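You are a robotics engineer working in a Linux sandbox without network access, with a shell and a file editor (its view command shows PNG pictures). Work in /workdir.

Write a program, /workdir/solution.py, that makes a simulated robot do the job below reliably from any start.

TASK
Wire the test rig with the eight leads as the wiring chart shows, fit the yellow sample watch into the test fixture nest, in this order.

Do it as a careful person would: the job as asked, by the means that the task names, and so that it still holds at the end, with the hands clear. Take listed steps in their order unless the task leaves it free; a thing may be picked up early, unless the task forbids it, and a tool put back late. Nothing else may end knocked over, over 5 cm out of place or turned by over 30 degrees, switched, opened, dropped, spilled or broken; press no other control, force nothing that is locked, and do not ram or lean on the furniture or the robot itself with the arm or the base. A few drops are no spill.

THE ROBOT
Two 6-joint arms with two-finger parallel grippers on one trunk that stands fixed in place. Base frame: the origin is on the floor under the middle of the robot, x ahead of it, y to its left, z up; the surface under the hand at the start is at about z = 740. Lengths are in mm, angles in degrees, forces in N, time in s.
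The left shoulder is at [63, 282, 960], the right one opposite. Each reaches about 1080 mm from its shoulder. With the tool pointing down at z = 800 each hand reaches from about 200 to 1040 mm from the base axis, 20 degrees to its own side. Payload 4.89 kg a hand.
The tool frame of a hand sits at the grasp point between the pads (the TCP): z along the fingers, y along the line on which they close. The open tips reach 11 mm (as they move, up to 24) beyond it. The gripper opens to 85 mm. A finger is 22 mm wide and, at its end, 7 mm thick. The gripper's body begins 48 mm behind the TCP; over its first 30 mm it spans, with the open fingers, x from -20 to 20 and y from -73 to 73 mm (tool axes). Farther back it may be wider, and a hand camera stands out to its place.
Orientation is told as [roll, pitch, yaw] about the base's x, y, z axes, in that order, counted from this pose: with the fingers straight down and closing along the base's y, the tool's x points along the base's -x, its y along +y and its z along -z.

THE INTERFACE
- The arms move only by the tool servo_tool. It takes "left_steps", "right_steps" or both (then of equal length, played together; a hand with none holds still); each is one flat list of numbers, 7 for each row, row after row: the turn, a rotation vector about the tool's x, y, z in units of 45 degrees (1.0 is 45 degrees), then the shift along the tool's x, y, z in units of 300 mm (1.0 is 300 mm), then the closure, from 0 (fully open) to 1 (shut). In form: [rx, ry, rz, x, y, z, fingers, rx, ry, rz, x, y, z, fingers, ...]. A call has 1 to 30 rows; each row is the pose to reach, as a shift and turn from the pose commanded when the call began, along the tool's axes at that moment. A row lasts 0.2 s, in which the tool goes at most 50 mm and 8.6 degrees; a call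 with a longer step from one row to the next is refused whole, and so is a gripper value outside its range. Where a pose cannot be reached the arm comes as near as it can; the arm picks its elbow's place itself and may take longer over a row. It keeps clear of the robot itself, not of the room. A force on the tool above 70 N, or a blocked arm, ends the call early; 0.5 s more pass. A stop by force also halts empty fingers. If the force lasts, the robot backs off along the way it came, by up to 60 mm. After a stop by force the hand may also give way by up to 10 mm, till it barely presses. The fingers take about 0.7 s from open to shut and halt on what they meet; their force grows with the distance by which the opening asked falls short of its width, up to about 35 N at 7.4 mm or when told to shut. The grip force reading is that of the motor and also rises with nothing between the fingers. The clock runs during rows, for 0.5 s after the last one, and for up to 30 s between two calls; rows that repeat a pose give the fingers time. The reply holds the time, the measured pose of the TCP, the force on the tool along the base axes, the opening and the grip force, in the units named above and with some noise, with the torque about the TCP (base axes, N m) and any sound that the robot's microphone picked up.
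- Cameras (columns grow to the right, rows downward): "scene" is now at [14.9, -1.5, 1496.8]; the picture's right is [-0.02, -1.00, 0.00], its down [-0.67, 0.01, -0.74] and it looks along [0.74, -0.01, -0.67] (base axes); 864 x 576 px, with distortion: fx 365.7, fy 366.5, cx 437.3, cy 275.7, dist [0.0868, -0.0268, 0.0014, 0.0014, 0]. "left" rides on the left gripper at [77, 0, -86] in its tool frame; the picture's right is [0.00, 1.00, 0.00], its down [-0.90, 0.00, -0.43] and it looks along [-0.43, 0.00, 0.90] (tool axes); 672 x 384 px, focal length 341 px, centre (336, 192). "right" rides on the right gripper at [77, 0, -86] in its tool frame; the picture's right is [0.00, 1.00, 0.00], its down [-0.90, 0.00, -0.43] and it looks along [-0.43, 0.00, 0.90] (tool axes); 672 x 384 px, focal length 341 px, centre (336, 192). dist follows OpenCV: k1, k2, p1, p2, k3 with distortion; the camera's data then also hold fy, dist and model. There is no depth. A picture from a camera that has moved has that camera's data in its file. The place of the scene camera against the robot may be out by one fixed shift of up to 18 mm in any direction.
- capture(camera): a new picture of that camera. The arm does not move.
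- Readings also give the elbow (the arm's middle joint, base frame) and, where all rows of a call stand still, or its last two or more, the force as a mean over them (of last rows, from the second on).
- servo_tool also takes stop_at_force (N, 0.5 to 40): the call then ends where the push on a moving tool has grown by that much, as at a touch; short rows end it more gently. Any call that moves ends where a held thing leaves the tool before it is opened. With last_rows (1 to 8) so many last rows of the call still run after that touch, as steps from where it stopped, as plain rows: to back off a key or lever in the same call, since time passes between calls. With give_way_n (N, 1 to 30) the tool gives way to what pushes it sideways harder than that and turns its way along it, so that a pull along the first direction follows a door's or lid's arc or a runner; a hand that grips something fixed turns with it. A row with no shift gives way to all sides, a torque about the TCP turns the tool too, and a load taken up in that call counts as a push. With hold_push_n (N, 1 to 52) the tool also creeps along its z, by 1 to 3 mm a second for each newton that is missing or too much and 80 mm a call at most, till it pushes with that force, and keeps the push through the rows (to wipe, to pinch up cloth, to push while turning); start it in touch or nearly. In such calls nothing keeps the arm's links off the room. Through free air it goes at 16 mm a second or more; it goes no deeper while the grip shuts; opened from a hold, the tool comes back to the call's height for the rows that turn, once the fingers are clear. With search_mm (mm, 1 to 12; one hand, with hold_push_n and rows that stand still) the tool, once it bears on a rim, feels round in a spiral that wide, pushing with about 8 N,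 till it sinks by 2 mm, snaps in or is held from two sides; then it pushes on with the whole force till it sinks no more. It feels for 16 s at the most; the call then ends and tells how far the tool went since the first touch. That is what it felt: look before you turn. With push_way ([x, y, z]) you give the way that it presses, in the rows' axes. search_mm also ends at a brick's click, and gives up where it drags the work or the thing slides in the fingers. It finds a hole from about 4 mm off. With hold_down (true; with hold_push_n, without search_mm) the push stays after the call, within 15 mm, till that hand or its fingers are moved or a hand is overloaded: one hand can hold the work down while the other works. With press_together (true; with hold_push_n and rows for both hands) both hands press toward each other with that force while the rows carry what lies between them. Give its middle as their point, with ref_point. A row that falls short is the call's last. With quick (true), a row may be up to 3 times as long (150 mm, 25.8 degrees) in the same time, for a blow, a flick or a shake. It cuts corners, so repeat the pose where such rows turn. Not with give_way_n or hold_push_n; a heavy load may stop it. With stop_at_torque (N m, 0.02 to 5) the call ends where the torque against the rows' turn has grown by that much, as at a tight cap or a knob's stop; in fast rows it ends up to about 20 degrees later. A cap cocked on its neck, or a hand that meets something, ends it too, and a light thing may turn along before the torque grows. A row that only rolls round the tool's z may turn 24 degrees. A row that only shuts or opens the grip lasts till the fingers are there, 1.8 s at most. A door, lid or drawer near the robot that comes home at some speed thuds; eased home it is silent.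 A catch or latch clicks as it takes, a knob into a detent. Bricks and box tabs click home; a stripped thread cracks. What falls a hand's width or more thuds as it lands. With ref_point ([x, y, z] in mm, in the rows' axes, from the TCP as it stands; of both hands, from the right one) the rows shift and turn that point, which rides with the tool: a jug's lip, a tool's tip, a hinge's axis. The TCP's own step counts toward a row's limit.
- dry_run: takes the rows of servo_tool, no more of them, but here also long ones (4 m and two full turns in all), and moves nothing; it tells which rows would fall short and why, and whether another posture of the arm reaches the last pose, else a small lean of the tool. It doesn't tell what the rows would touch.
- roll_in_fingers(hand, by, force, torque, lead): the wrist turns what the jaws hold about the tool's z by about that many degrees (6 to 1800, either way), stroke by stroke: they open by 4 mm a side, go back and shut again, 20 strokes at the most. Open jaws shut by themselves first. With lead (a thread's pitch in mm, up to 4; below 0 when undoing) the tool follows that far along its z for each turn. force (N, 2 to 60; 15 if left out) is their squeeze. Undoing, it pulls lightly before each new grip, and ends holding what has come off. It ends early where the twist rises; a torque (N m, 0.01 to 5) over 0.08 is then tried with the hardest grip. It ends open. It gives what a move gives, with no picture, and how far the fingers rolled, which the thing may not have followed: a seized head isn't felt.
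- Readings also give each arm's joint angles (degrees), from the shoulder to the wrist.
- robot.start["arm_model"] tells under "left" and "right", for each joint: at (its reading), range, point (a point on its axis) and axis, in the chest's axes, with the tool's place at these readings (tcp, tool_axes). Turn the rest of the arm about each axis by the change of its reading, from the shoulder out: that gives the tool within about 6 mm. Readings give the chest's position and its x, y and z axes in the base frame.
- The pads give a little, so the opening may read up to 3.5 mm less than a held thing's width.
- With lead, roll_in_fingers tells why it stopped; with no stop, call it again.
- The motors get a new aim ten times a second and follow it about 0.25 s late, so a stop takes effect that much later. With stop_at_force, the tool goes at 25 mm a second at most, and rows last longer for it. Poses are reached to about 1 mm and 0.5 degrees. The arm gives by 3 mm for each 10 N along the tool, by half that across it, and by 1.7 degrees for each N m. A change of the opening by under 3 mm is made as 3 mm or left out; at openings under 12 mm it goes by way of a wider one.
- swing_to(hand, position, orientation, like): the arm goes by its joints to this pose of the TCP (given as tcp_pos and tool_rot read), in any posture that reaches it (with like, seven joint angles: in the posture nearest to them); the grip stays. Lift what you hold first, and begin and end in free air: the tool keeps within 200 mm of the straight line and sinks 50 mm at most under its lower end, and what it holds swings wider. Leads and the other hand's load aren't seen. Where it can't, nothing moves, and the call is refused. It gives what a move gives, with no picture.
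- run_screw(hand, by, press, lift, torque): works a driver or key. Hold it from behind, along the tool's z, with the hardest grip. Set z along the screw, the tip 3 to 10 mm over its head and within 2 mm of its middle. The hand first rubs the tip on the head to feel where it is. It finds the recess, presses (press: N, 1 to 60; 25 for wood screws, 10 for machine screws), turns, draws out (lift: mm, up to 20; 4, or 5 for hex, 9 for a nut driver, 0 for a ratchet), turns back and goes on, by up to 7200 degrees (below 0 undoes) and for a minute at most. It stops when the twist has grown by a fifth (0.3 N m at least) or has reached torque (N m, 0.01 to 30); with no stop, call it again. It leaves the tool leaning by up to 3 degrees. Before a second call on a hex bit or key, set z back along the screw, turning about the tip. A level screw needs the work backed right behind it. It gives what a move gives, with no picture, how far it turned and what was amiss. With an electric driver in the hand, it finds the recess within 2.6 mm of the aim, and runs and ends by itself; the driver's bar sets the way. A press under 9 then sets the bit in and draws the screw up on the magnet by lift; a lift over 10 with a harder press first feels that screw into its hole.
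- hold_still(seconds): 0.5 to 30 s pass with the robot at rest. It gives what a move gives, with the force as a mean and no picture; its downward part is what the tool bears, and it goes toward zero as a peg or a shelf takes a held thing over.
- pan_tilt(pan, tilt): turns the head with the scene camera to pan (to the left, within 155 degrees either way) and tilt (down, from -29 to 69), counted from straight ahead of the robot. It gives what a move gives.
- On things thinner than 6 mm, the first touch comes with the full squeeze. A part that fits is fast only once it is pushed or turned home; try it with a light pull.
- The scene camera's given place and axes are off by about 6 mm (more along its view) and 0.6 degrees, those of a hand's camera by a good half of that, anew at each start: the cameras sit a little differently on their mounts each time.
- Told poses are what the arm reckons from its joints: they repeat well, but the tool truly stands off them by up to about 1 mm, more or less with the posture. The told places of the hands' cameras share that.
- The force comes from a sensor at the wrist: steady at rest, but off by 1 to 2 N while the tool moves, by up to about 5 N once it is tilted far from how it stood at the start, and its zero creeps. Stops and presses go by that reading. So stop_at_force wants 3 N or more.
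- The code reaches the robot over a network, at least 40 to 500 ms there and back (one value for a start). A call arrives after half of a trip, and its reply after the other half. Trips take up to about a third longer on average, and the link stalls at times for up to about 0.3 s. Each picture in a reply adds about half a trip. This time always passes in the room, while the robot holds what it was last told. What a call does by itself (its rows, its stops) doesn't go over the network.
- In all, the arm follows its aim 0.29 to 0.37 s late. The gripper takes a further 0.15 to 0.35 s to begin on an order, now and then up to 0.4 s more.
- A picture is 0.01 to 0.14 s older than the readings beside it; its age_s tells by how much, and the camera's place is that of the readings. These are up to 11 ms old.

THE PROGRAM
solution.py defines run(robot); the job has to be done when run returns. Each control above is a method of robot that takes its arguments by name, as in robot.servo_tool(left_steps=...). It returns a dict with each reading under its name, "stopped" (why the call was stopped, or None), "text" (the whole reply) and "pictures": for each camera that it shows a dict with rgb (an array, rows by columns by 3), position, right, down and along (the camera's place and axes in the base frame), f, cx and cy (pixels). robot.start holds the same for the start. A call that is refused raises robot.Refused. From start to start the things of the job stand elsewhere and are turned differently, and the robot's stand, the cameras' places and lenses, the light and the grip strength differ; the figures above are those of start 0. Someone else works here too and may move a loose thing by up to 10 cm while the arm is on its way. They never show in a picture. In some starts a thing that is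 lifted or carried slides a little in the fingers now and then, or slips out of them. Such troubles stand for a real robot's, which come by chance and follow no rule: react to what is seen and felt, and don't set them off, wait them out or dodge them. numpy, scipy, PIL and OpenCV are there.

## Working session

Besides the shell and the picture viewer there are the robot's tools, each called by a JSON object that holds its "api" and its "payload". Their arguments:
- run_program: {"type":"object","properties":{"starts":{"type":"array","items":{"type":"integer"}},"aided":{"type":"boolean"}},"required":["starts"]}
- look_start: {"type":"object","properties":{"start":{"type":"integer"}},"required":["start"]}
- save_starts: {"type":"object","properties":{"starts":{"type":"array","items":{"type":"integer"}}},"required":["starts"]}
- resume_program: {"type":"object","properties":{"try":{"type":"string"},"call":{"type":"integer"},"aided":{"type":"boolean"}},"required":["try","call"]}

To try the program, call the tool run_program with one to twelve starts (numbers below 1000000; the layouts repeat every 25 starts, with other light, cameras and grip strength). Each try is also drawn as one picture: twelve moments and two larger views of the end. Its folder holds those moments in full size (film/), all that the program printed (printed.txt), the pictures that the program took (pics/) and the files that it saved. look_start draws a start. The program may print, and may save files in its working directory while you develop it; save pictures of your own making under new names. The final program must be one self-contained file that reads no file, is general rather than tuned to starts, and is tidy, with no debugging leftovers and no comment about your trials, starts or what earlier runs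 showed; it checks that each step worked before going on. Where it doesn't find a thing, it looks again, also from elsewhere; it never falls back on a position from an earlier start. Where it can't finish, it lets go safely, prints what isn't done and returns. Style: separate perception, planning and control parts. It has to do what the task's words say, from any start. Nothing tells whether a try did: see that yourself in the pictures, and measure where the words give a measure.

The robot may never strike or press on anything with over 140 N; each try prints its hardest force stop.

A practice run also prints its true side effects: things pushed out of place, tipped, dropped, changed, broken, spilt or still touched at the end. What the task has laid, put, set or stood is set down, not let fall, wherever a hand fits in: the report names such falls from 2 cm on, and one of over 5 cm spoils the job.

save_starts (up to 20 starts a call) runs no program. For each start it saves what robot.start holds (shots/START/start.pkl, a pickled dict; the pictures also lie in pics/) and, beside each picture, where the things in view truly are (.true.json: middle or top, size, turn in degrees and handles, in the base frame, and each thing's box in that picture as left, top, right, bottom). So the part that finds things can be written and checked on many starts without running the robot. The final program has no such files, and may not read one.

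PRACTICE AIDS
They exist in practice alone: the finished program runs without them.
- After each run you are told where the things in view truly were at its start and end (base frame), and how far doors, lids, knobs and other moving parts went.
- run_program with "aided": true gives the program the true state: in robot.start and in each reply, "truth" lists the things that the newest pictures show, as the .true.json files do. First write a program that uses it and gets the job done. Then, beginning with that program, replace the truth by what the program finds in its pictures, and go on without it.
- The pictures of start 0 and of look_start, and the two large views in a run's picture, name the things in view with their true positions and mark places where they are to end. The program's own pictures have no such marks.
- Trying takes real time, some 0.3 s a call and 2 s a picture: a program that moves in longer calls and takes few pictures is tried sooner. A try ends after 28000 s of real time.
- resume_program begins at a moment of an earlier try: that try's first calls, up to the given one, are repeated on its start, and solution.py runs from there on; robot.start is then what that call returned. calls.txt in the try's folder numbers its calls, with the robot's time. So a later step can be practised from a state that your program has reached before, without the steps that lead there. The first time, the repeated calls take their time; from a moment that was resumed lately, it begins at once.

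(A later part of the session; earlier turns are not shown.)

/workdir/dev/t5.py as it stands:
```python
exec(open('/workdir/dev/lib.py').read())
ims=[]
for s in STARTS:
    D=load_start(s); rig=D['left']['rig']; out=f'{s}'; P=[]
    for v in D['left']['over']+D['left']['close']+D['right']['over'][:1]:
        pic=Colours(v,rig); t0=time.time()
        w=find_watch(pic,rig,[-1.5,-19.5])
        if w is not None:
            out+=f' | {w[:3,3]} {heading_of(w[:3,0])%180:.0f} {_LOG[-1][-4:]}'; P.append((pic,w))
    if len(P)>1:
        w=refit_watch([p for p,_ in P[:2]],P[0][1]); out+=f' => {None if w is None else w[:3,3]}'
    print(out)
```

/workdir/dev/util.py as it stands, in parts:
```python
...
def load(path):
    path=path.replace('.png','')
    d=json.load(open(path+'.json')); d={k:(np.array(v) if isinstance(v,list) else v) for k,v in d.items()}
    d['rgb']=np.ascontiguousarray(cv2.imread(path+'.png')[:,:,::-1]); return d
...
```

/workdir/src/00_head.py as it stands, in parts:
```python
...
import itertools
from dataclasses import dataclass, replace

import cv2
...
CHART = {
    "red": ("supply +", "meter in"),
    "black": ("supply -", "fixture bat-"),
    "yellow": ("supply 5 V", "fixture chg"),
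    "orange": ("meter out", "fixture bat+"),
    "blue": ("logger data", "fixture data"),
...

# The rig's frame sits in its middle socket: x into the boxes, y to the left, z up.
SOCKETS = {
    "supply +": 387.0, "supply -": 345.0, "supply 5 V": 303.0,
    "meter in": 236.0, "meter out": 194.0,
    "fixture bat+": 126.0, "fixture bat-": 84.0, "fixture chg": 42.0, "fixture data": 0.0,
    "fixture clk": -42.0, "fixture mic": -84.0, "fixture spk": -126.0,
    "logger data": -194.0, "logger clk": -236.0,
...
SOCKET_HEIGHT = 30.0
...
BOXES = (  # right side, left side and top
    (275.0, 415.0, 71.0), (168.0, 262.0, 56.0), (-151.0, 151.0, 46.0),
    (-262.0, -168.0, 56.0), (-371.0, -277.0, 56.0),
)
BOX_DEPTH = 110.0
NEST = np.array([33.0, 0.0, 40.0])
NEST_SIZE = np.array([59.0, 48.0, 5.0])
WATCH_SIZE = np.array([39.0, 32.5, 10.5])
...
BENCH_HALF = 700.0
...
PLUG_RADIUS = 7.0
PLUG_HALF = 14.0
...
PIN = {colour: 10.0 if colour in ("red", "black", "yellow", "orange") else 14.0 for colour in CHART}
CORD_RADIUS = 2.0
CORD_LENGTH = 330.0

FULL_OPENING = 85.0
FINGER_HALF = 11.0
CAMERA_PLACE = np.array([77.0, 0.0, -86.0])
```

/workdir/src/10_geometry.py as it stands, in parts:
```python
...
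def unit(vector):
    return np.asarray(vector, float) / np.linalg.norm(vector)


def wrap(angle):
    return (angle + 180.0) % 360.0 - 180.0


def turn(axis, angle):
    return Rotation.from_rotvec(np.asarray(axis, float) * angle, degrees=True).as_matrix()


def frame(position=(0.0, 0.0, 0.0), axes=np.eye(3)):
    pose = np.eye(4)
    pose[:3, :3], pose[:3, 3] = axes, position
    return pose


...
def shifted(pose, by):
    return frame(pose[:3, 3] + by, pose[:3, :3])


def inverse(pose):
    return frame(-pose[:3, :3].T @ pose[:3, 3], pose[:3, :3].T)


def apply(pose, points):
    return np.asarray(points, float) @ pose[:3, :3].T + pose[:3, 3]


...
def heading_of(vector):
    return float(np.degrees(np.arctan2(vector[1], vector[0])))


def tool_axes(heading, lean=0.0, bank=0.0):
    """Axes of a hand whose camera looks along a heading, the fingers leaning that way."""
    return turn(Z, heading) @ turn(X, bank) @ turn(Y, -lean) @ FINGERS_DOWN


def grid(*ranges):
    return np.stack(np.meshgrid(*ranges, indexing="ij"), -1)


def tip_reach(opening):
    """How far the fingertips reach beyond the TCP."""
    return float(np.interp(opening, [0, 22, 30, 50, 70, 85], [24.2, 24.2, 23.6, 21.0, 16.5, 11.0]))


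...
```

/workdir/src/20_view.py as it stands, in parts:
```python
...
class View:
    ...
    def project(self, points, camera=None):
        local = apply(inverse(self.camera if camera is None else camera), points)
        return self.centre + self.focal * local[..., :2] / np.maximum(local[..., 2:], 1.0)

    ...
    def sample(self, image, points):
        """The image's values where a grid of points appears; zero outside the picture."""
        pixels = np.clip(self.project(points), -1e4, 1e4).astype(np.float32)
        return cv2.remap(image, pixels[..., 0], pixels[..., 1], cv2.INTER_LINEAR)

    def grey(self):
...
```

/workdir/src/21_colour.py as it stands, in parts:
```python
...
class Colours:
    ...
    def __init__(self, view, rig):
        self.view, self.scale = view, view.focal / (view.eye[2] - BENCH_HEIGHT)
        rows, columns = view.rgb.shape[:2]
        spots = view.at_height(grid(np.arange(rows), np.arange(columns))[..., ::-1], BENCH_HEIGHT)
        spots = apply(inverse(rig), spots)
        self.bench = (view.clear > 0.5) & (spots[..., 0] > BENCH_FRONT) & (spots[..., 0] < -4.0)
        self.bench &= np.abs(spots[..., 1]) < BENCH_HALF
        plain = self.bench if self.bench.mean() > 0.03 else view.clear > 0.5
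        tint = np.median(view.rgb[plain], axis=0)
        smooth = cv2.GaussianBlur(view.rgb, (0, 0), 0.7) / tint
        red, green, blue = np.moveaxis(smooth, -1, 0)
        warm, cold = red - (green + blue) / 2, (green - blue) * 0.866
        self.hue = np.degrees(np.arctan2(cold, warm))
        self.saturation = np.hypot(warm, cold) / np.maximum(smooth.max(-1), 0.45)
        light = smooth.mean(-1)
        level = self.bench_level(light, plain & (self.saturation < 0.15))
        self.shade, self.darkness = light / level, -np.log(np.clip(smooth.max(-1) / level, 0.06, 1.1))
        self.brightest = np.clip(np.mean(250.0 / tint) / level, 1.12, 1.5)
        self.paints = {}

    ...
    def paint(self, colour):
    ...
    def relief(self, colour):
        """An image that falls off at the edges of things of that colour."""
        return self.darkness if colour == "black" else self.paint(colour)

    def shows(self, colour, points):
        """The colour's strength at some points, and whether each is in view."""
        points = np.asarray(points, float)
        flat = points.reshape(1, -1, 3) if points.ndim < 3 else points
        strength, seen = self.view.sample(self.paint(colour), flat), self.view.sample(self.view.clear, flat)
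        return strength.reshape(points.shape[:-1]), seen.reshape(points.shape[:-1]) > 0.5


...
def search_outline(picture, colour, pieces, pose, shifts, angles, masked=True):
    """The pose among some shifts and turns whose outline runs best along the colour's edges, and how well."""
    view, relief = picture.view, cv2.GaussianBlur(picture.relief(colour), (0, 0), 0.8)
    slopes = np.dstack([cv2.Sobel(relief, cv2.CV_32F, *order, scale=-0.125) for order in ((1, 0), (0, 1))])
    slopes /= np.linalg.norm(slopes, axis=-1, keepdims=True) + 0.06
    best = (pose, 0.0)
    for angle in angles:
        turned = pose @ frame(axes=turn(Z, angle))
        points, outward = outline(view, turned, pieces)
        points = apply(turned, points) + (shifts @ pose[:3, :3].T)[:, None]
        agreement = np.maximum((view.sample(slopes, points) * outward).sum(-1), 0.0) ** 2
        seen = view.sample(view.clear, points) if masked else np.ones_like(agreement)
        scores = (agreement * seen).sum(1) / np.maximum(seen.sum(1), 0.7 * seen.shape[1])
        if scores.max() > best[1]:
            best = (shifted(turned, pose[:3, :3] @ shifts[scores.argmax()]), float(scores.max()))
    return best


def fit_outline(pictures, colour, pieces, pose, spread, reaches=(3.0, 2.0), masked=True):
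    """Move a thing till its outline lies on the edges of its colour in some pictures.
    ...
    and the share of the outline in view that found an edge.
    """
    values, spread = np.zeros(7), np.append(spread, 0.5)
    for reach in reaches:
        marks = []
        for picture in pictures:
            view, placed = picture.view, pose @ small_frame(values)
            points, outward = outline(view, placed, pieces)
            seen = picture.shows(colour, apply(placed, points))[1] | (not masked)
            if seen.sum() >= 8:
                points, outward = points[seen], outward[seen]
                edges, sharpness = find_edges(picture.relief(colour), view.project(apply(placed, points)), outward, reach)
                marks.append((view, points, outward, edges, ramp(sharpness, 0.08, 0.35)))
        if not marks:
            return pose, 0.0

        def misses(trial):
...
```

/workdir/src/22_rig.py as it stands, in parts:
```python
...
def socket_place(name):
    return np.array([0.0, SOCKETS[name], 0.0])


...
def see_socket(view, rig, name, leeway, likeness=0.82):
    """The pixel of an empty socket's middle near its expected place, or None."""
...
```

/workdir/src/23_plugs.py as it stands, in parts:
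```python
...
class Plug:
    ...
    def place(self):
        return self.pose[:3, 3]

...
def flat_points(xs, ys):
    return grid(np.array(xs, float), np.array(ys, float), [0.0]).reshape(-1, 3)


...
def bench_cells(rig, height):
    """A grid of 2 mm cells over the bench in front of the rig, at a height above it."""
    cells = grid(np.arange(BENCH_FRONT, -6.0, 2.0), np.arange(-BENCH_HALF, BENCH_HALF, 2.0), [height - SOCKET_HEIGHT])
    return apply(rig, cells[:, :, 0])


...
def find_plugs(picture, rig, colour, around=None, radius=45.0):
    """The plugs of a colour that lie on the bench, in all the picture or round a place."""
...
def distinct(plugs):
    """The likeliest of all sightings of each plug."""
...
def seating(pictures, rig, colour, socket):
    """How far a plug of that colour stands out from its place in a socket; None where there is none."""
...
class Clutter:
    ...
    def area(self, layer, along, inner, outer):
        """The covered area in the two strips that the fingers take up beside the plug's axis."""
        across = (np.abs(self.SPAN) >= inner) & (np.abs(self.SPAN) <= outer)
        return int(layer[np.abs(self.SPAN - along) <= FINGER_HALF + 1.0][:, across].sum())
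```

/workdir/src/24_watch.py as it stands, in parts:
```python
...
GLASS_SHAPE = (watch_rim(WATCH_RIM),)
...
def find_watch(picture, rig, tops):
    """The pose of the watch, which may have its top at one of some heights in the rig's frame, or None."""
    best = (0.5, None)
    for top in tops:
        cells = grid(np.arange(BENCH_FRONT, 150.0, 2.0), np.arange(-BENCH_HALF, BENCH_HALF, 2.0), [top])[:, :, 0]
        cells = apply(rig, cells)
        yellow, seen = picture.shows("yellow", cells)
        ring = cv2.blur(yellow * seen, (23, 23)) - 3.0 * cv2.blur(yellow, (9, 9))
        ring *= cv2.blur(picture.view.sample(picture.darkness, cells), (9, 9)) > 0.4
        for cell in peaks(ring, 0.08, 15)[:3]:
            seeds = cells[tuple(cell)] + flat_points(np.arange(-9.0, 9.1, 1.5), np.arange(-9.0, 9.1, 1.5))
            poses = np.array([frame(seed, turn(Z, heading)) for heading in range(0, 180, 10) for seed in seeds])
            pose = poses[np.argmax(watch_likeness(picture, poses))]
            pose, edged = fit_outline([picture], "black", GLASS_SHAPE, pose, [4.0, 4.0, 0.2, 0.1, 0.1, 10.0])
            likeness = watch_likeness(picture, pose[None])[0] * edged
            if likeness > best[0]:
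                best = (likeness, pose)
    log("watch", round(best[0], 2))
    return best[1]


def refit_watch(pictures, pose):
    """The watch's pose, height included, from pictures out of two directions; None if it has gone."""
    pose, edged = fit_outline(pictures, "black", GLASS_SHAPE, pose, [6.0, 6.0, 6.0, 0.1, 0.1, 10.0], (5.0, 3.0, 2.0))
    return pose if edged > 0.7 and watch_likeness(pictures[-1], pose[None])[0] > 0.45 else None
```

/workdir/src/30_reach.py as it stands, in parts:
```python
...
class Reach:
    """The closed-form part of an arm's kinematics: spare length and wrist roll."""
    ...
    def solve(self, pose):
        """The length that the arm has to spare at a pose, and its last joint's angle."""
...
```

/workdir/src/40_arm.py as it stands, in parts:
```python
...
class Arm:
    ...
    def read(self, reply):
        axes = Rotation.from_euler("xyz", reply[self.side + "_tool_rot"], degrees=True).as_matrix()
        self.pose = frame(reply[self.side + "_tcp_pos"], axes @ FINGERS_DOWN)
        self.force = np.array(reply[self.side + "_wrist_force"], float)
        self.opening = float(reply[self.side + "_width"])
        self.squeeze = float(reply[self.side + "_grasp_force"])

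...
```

View /workdir/tmp/m.png

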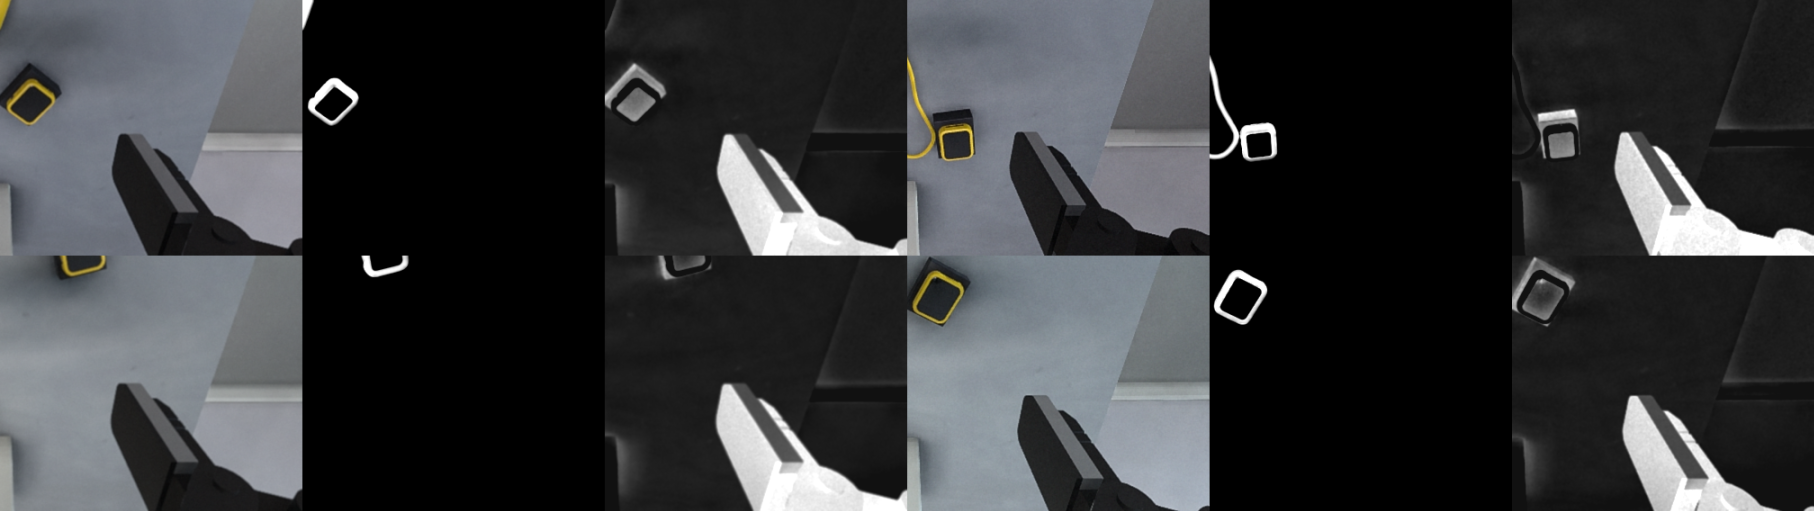

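```bash
cd /workdir; python3 - <<'E'
p='/workdir/src/20_view.py'; s=open(p).read()
s=s.replace('''        """The image's values where a grid of points appears; zero outside the picture."""
        pixels = np.clip(self.project(points), -1e4, 1e4).astype(np.float32)
        return cv2.remap(image, pixels[..., 0], pixels[..., 1], cv2.INTER_LINEAR)
''','''        """The image's values where a row or a grid of points appears; zero outside the picture."""
        pixels = np.clip(self.project(points), -1e4, 1e4).astype(np.float32)
        if pixels.ndim == 2:
            return cv2.remap(image, pixels[None], None, cv2.INTER_LINEAR)[0]
        return cv2.remap(image, pixels, None, cv2.INTER_LINEAR)

    def sees(self, points):
        return self.sample(self.clear, points) > 0.5
''')
open(p,'w').write(s)
p='/workdir/src/21_colour.py'; s=open(p).read()
s=s.replace("plain & (self.saturation < 0.15))","plain & (self.saturation < 0.15) & (light > 0.36))")
s=s.replace('''        return self.darkness if colour == "black" else self.paint(colour)
''','''        if colour == "glass":
            return 1.0 - np.minimum(self.shade, 1.3)
        return self.darkness if colour == "black" else self.paint(colour)
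''')
s=s.replace('''        points = np.asarray(points, float)
        flat = points.reshape(1, -1, 3) if points.ndim < 3 else points
        strength, seen = self.view.sample(self.paint(colour), flat), self.view.sample(self.view.clear, flat)
        return strength.reshape(points.shape[:-1]), seen.reshape(points.shape[:-1]) > 0.5
''','''        return self.view.sample(self.paint(colour), points), self.view.sees(points)
''')
s=s.replace("seen = picture.shows(colour, apply(placed, points))[1] | (not masked)","seen = view.sees(apply(placed, points)) | (not masked)")
s=s.replace("seen = view.sample(view.clear, points) if masked else np.ones_like(agreement)","seen = view.sees(points) | (not masked)")
open(p,'w').write(s)
p='/workdir/src/24_watch.py'; s=open(p).read()
s=s.replace('"black", GLASS_SHAPE','"glass", GLASS_SHAPE')
s=s[:s.index("def refit_watch")]+'''def place_watch(pictures, poses):
    """The watch's pose, height included, from its sightings out of two directions; None if they disagree."""
    crossings = [np.eye(3) - np.outer(ray, ray)
                 for ray in (unit(pose[:3, 3] - picture.view.eye) for picture, pose in zip(pictures, poses))]
    middle = np.linalg.solve(sum(crossings), sum(crossing @ pose[:3, 3] for crossing, pose in zip(crossings, poses)))
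    pose, edged = fit_outline(pictures, "glass", GLASS_SHAPE, frame(middle, poses[-1][:3, :3]),
                              [3.0, 3.0, 3.0, 0.1, 0.1, 10.0])
    return pose if edged > 0.7 else None
'''
open(p,'w').write(s)
E
sed -i 's/w=refit_watch(\[p for p,_ in P\[:2\]\],P\[0\]\[1\])/w=place_watch([p for p,_ in P[:2]],[w for _,w in P[:2]])/' dev/t5.py; python3 dev/t5.py; python3 dev/t3.py | cut -c1-150
```

```text
1 | [888.4 562.6 750.9] 176 0.85 | [887.8 547.7 750.9] 176 0.95 => [870.2 543.1 769.9]
2 | [788.9 431.5 750.6] 141 0.97 | [789.4 416.3 750.6] 141 0.99 => [778.5 414.  769.4]
3
4 | [686.4 455.1 750.6] 14 0.88
5
6
7 | [841.3 405.5 750.2] 8 0.96 | [840.9 390.5 750.2] 8 0.99 => [826.9 386.8 769. ]
8 | [798.4 454.7 751.2] 38 0.96 | [788.3 436.9 769.3] 38  1.0 => [787.7 436.8 769.5]
9 | [853.7 448.1 750.9] 82 0.98 | [854.  433.1 750.9] 82 0.98 => [838.4 429.6 769.5]
10 | [787.7 362.5 750.2] 116 0.91 | [777.6 346.3 768.2] 115 0.87 => [777.2 346.3 768.9]
11 | [850.8 465.1 751. ] 34  0.8 | [850.7 449.5 751. ] 35 0.92 => [835.4 444.5 770.3]
25 | [722.1 461.9 768.8] 152 0.89 | [721.8 461.8 768.8] 152 0.99 => [721.9 461.8 768.9]
1 8.4 bla:97,96,82,72,71 yel:94,94,75,69 whi:95,95 [2, 5, 4, 2, 2, 2, 2, 2] 
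2 9.8 bla:98,98,80,75,69 yel:97,97,70 whi:97,96 [3, 5, 3, 2, 2, 2, 2, 2]  [022_l black -300,-209 105 0.75] [dir 043_l white [774. -52.] 1 0.72] [065_r
3 7.8 bla:97,96 yel:97,97 whi:98,98 [2, 2, 2, 2, 2, 2, 2, 2] 
4 8.1 bla:92,88,74 yel:97,96 whi:97,97 [2, 3, 2, 2, 2, 2, 2, 2] 
5 8.8 bla:98,97,84,78 yel:98,97 whi:96,91 [2, 4, 2, 2, 2, 2, 2, 2] 
6 9.1 bla:99,96,80,71 yel:96,95 whi:98,98 [2, 4, 2, 2, 2, 2, 2, 2]  [025_l black 193,-397 24 0.71]
7 8.6 bla:96,96,86,75,72,69 yel:98,98,73 whi:96,96 [2, 6, 3, 2, 2, 2, 2, 2]  [024_l black -136,-365 -98 0.75] [024_l black -162,-341 178 0.72] [024_l 
8 10.2 bla:98,94,80 yel:98,98,75 whi:98,98 [2, 3, 3, 2, 2, 2, 2, 2]  [dir 030_l white [604. 195.] 2 0.77]
9 8.7 bla:98,97,81,81,71 yel:97,95,74,74 whi:98,97 [2, 5, 4, 2, 2, 2, 2, 2] 
10 7.9 bla:98,97,82,80,76,73 yel:98,96,74 whi:93,91 [2, 6, 3, 2, 2, 2, 2, 2]  [023_l black -61,-360 -67 0.82] [023_l black -95,-346 -146 0.76] [023_l 
11 7.8 bla:96,94,78 yel:96,96,73 whi:98,98 [2, 3, 3, 2, 2, 2, 2, 2] 
25 9.3 bla:98,97 yel:98,97 whi:98,98 [2, 2, 2, 2, 2, 2, 2, 2] 
('black', 'close') 43 [0.2 0.2 0.1 0.9] [0.7 0.6 0.7 0.1] 0.67
('black', 'over') 89 [ 0.1  0.  -0.   0.9] [0.8 0.6 0.6 0.1] 0.73
('red', 'close') 39 [0.2 0.1 0.  1. ] [0.7 0.5 0.5 0. ] 0.92
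('red', 'over') 87 [-0.3  0.1  0.1  0.9] [0.8 0.6 0.6 0. ] 0.9
```

```bash
cd /workdir; cat > src/25_bench.py <<'E'


# ---------------------------------------------------------------------------
# Perception: the state of the bench
# ---------------------------------------------------------------------------

class Bench:
    """What is known so far of the leads, the sockets and the watch."""

    def __init__(self):
        self.loose = []
        self.gaps = {}
        self.tried_home = set()
        self.hidden = set()
        self.watch = None
        self.cover = {colour: np.zeros(bench_cells(np.eye(4), 0.0).shape[:2], bool) for colour in CHART}

    def open_sockets(self, colour):
        return [socket for socket in CHART[colour] if socket not in self.gaps]

    def short_sockets(self):
        return [socket for socket, gap in self.gaps.items() if gap > HOME_GAP]

    def wired(self):
        return len(self.gaps) == len(SOCKETS) and not self.short_sockets()

    def forget(self, plug):
        self.loose = [other for other in self.loose
                      if other.colour != plug.colour or np.linalg.norm(other.place - plug.place) > 12.0]

    def update(self, pictures, rig):
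        self.update_sockets(pictures, rig)
        self.update_plugs(pictures, rig)
        cells = bench_cells(rig, CORD_RADIUS)
        nearness = [np.where(picture.view.sees(cells), np.linalg.norm(cells - picture.view.eye, axis=-1), np.inf)
                    for picture in pictures]
        for index, picture in enumerate(pictures):
            best = (np.argmin(nearness, 0) == index) & np.isfinite(nearness[index])
            for colour, cover in self.cover.items():
                cover[best] = picture.shows(colour, cells)[0][best] > 0.5

    def update_sockets(self, pictures, rig):
        for socket, colour in LEAD_OF.items():
            near = [picture for picture in pictures
                    if abs((inverse(rig) @ picture.view.camera)[1, 3] - SOCKETS[socket]) < 75.0]
            if not near:
                continue
            if any(see_socket(picture.view, rig, socket, 3.0) is not None for picture in near):
                self.gaps.pop(socket, None)
                self.tried_home.discard(socket)
                self.hidden.discard(socket)
                continue
            gap = seating(near, rig, colour, socket)
            if gap is not None and (socket not in self.tried_home or gap > 2 * HOME_GAP):
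                self.gaps[socket] = gap
            if socket not in self.gaps:
                self.hidden.add(socket)

    def update_plugs(self, pictures, rig):
        unseen = [plug for plug in self.loose
                  if not any(picture.view.sees(apply(plug.pose, flat_points([-45, 45], [-20, 20]))).all()
                             for picture in pictures)]
        self.loose = []
        for colour in CHART:
            missing = len(self.open_sockets(colour))
            found = [plug for picture in pictures if missing for plug in find_plugs(picture, rig, colour)]
            found += [replace(plug, likeness=min(plug.likeness, 0.85)) for plug in unseen if plug.colour == colour]
            if self.watch is not None:
                found = [plug for plug in found
                         if plug.likeness > 0.9 or np.linalg.norm((plug.place - self.watch[:3, 3])[:2]) > 45.0]
            self.loose += distinct(found)[:missing]
E
cat > src/31_plan.py <<'E'


# ---------------------------------------------------------------------------
# Planning: room for the hand
# ---------------------------------------------------------------------------

@lru_cache(maxsize=None)
def hand_points(opening):
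    shares = np.linspace(0.0, 1.0, 6)[:, None]
    return np.concatenate([start + shares * (end - start)
                           for piece in hand_pieces(opening) for start, end in itertools.combinations(piece, 2)])


class Room:
    """Tells where one arm's hand may be: within reach and clear of the solid things."""

    def __init__(self, reach, rig, bench):
        self.reach, self.rig = reach, rig
        self.floor = -SOCKET_HEIGHT
        blocks = [((0.0, right, self.floor), (BOX_DEPTH, left, top)) for right, left, top in BOXES]
        blocks.append(((CHART_STAND, -BENCH_HALF, self.floor), (400.0, BENCH_HALF, 400.0)))
        self.fixed = np.array(blocks)
        self.bench = bench

    def blocks(self, ignore):
        blocks = [socket_place(socket) + [(-38.0 - gap, -7.0, -7.0), (0.0, 7.0, 7.0)]
                  for socket, gap in self.bench.gaps.items() if socket != ignore]
        if self.bench.watch is not None and ignore != "watch":
            blocks.append(apply(inverse(self.rig), self.bench.watch[:3, 3]) + [(-27.0, -27.0, -30.0), (27.0, 27.0, 0.0)])
        return np.array([*self.fixed, *blocks])

    def fits(self, pose, opening, margin=3.0, ignore=None):
        points = apply(inverse(self.rig) @ pose, hand_points(round(opening)))[:, None]
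        blocks = self.blocks(ignore)
        return not np.any(np.all((points > blocks[:, 0] - margin) & (points < blocks[:, 1] + margin), -1))

    def allows(self, pose, opening, margin=3.0, ignore=None):
        return self.reach.allows(pose) and self.fits(pose, opening, margin, ignore)

    def bench_height(self, place):
        return apply(self.rig, [*apply(inverse(self.rig), place)[:2], self.floor])[2]

    def viewpoints(self, target, headings, leans, distance, off_axis):
        """Poses from which the camera sees a target at that distance and angle from the fingers' direction."""
        spot = CAMERA_PLACE + distance * (turn(Y, -off_axis) @ Z)
        for lean, heading in itertools.product(leans, headings):
            axes = tool_axes(heading, lean)
            pose = frame(target - axes @ spot, axes)
            if self.allows(pose, LOOK_OPENING, 10.0) and self.reach.allows(shifted(pose, 60.0 * Z)):
                yield pose


def lowest_tip(tool, opening):
    corners = grid([-FINGER_HALF, FINGER_HALF], [-opening / 2, opening / 2], [tip_reach(opening)]).reshape(-1, 3)
    return apply(tool, corners)[:, 2].min()


# ---------------------------------------------------------------------------
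# Planning: grasps of a plug
# ---------------------------------------------------------------------------

@dataclass
class Grasp:
    """How the fingers stand to a plug; with a twist near zero the camera is on the cord's side."""
    twist: float
    lean: float
    along: float
    opening: float = 24.0
    shallow: bool = False
    direct: bool = True
    cost: float = 0.0

    def tool(self, plug_pose):
        axes = plug_pose[:3, :3] @ tool_axes(self.twist, self.lean)
        tool = frame(apply(plug_pose, self.along * X), axes)
        tips = plug_pose[2, 3] - PLUG_RADIUS + (4.6 if self.shallow else 0.8)
        return shifted(tool, axes[:, 2] * (tips - lowest_tip(tool, 2 * PLUG_RADIUS)) / axes[2, 2])


def grip_of(tool, plug_pose):
    """A plug's pose in the tool frame once the pads have centred it."""
    local = inverse(tool) @ plug_pose
    along, across = unit(local[:3, 0] * [1, 0, 1]), Y * np.sign(local[1, 1])
    return frame(local[:3, 3] * [1, 0, 1], np.column_stack([along, across, np.cross(along, across)]))


def at_socket(rig, socket, grip, gap, aside=0.0, up=0.0):
    """The tool's pose that holds a plug before a socket, a gap short of home."""
    return rig @ frame(socket_place(socket) + [-PLUG_HALF - gap, aside, up]) @ inverse(grip)


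def clutter_costs(clutter, along):
    """The ways to stand the fingers beside a plug, as opening, shallowness and cost."""
    if clutter is None:
        return [(24.0, False, 0.0)]
    crossed = clutter.area(clutter.above, along, 0.0, 5.0) > 10
    ways = []
    for opening in (24.0, 21.0, 30.0):
        half = opening / 2
        blocked = clutter.area(clutter.bodies, along, PLUG_RADIUS, half + 10.0) > 3
        underfoot = clutter.area(clutter.cords, along, half - 0.5, half + 8.5) > 5
        between_pads = clutter.area(clutter.cords, along, PLUG_RADIUS, half) > 5
        cost = 30.0 * blocked + 12.0 * crossed + 1.0 * underfoot + 1.0 * between_pads + 0.1 * (opening != 24.0)
        ways.append((opening, between_pads, cost))
    return ways


def plan_grasp(room, plug, socket, clutter=None, direct=True):
    """The best grasp of a plug: one that can take it into the socket, or else one that can move it; or None."""
    grasps = []
    for along in (-3.0, -6.0, -9.0, -12.0, 0.0, 4.0, 9.0, 13.0, -17.0):
        opening, shallow, cost = min(clutter_costs(clutter, along), key=lambda way: way[2])
        cost += 0.09 * abs(along + 3.0)
        if direct and -12.0 <= along <= 0.0:
            grasps += [Grasp(twist, lean, along, opening, shallow, True, cost + 0.05 * lean + 0.04 * abs(twist))
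                       for twist in (0.0, 4.0, -4.0, 8.0, -8.0) for lean in (4.0, 8.0, 12.0, 16.0, 22.0)]
        grasps += [Grasp(side + twist, lean, along, opening, shallow, False,
                         5.0 + cost + 0.03 * abs(lean) + 0.04 * abs(twist))
                   for side in (0.0, 180.0) for twist in (0.0, 8.0, -8.0) for lean in (0.0, 12.0, -12.0, 25.0, -25.0)]
    for grasp in sorted(grasps, key=lambda grasp: grasp.cost):
        tool = grasp.tool(plug.pose)
        if not (room.reach.allows(tool) and room.reach.allows(shifted(tool, LIFT * Z))):
            continue
        if grasp.direct:
            grip = grip_of(tool, plug.pose)
            if not (room.reach.allows(at_socket(room.rig, socket, grip, -10.0))
                    and room.fits(at_socket(room.rig, socket, grip, 0.0), 2 * PLUG_RADIUS, 2.0)):
                continue
        if room.fits(tool, grasp.opening) and room.fits(shifted(tool, 25.0 * Z), grasp.opening):
            return grasp
    return None


def free_spot(room, bench, colour, grip, near, headings):
    """The tool's pose that lays a held plug on a free part of the bench near a place."""
    cells = bench_cells(room.rig, PLUG_RADIUS)
    taken = np.any([cover for other, cover in bench.cover.items() if other != colour], 0)
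    cost = 0.004 * np.linalg.norm(cells[..., :2] - near[:2], axis=-1) + 12.0 * cv2.blur(taken.astype(np.float32), (31, 27))
    depth = apply(inverse(room.rig), cells)[..., 0]
    cost[(depth < -235.0) | (depth > -110.0)] = np.inf
    for socket in set(CHART[colour]) & set(bench.gaps):
        anchor = apply(room.rig, socket_place(socket) - 38.0 * X)
        cost[np.linalg.norm(cells - anchor, axis=-1) > CORD_LENGTH - 90.0] = np.inf
    for plug in bench.loose:
        cost[np.linalg.norm(cells - plug.place, axis=-1) < 50.0] += 3.0
    cost, cells = cost[::3, ::3].ravel(), cells[::3, ::3].reshape(-1, 3)
    for heading in headings:
        for index in np.argsort(cost)[:60]:
            tool = frame(cells[index], turn(Z, heading)) @ inverse(grip)
            if room.allows(tool, 30.0, 8.0) and room.reach.allows(shifted(tool, LIFT * Z)):
                return tool
    return None


# ---------------------------------------------------------------------------
# Planning: which plug comes next
# ---------------------------------------------------------------------------

def socket_for(bench, plug):
    """The socket that leaves the lead lying in a plain bow once both its plugs have been turned to the rig."""
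    sockets = sorted(bench.open_sockets(plug.colour), key=SOCKETS.get)
    others = [other for other in bench.loose if other.colour == plug.colour and other is not plug]
    if len(sockets) == 1 or not others:
        return sockets[0]
    leftward = plug.pose[:3, 1] + others[0].pose[:3, 1]
    return sockets[int((plug.place - others[0].place) @ leftward > 0)]


def next_plug(bench, rooms, active, failures):
    """The arm, plug and socket to do next, or None.

    A lead that has been begun is finished first. Leads near the rig come before the
    far ones, since the cords of those already wired come to lie over that part.
    """
    best = (np.inf, None)
    for plug in bench.loose:
        socket = socket_for(bench, plug)
        lead = [other for other in bench.loose if other.colour == plug.colour]
        for side, room in rooms.items():
            grasp = plan_grasp(room, plug, socket)
            if grasp is None:
                continue
            target = apply(room.rig, socket_place(socket))
            cost = -max(other.place[0] for other in lead) + 30.0 * grasp.cost + 250.0 * failures[plug.colour]
            cost += 200.0 * (side != active) + 500.0 * (not room.reach.allows(frame(target, tool_axes(0.0, 22.0))))
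            cost += 150.0 * (socket in bench.hidden) - 600.0 * (len(bench.open_sockets(plug.colour)) == 1)
            roll = room.reach.solve(grasp.tool(plug.pose))[1]
            for other in lead:
                if other is not plug:
                    inward = (other.place - plug.place) @ plug.pose[:3, 1] * roll < 0
                    cost += 10.0 * inward + max(np.linalg.norm(other.place - target) - 280.0, 0.0)
            if cost < best[0]:
                best = (cost, (side, plug, socket))
    return best[1]


# ---------------------------------------------------------------------------
# Planning: the watch
# ---------------------------------------------------------------------------

def plan_watch(room, watch):
    """The tool's pose that takes the watch, the watch's pose in the tool frame and the pose that nests it; or None."""
    nested = room.rig @ frame(NEST + WATCH_SIZE[2] * Z)
    heading = wrap(2 * heading_of(watch[:3, 0])) / 2
    for lean, side in itertools.product((12.0, 16.0, 20.0, 24.0, 28.0, 32.0, 36.0), (0.0, 180.0)):
        axes = tool_axes(0.0, lean)
        heel = axes @ [FINGER_HALF, 0.0, tip_reach(WATCH_SIZE[1])]
        hold = frame([-9.0 + lean / 6, 0.0, 1.8 - WATCH_SIZE[2]] - heel, axes)
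        tool = frame(watch[:3, 3], turn(Z, heading + side)) @ hold
        if all(room.allows(shifted(pose, height * Z), WATCH_OPENING, 0.0, "watch")
               for pose in (tool, shifted(nested @ hold, 5.0 * Z)) for height in (0.0, 35.0)):
            return tool, inverse(hold), nested @ hold
    return None


def is_nested(rig, watch):
    local = inverse(rig) @ watch
    miss = np.abs(local[:3, 3] - NEST - WATCH_SIZE[2] * Z)
    return bool(np.all(miss < [5.0, 4.0, 2.5]) and abs(wrap(2 * heading_of(local[:3, 0]))) < 20.0)
E
python3 - <<'E'
p='/workdir/src/00_head.py'; s=open(p).read()
s=s.replace("from dataclasses import dataclass, replace\n","from collections import Counter\nfrom dataclasses import dataclass, replace\nfrom functools import lru_cache\n")
s=s.replace("\n# The rig's frame","LEAD_OF = {socket: colour for colour, sockets in CHART.items() for socket in sockets}\n\n# The rig's frame")
s=s.replace("BOX_DEPTH = 110.0\n","BOX_DEPTH = 110.0\nCHART_STAND = 125.0\n")
s=s.replace("CORD_RADIUS = 2.0\n","HOME_GAP = 1.8\nCORD_RADIUS = 2.0\n")
s=s.replace("FINGER_HALF = 11.0\n","LOOK_OPENING = 45.0\nWATCH_OPENING = 46.0\nFINGER_HALF = 11.0\nLIFT = 55.0\n")
open(p,'w').write(s)
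E
python3 - <<'E'
exec(open('/workdir/dev/lib.py').read())
S=pickle.load(open('/workdir/shots/0/start.pkl','rb'))
R=Reach(S['arm_model']['left'],np.array(S['chest position']))
for h in (0,30,160,200): print(h,R.solve(frame([750,282,770],tool_axes(h))))
print(R.length,R.hand,R.wrist,R.offset)
E
```

```text
0 (223.94019013901357, 0.3186241045485143)
30 (223.94019013901357, 30.318624104548512)
160 (223.94019013901357, 160.3186241045485)
200 (223.94019013901357, -159.68137589545148)
816.9836099107703 242.03 100.00784017359813 -133.96077164560003
```

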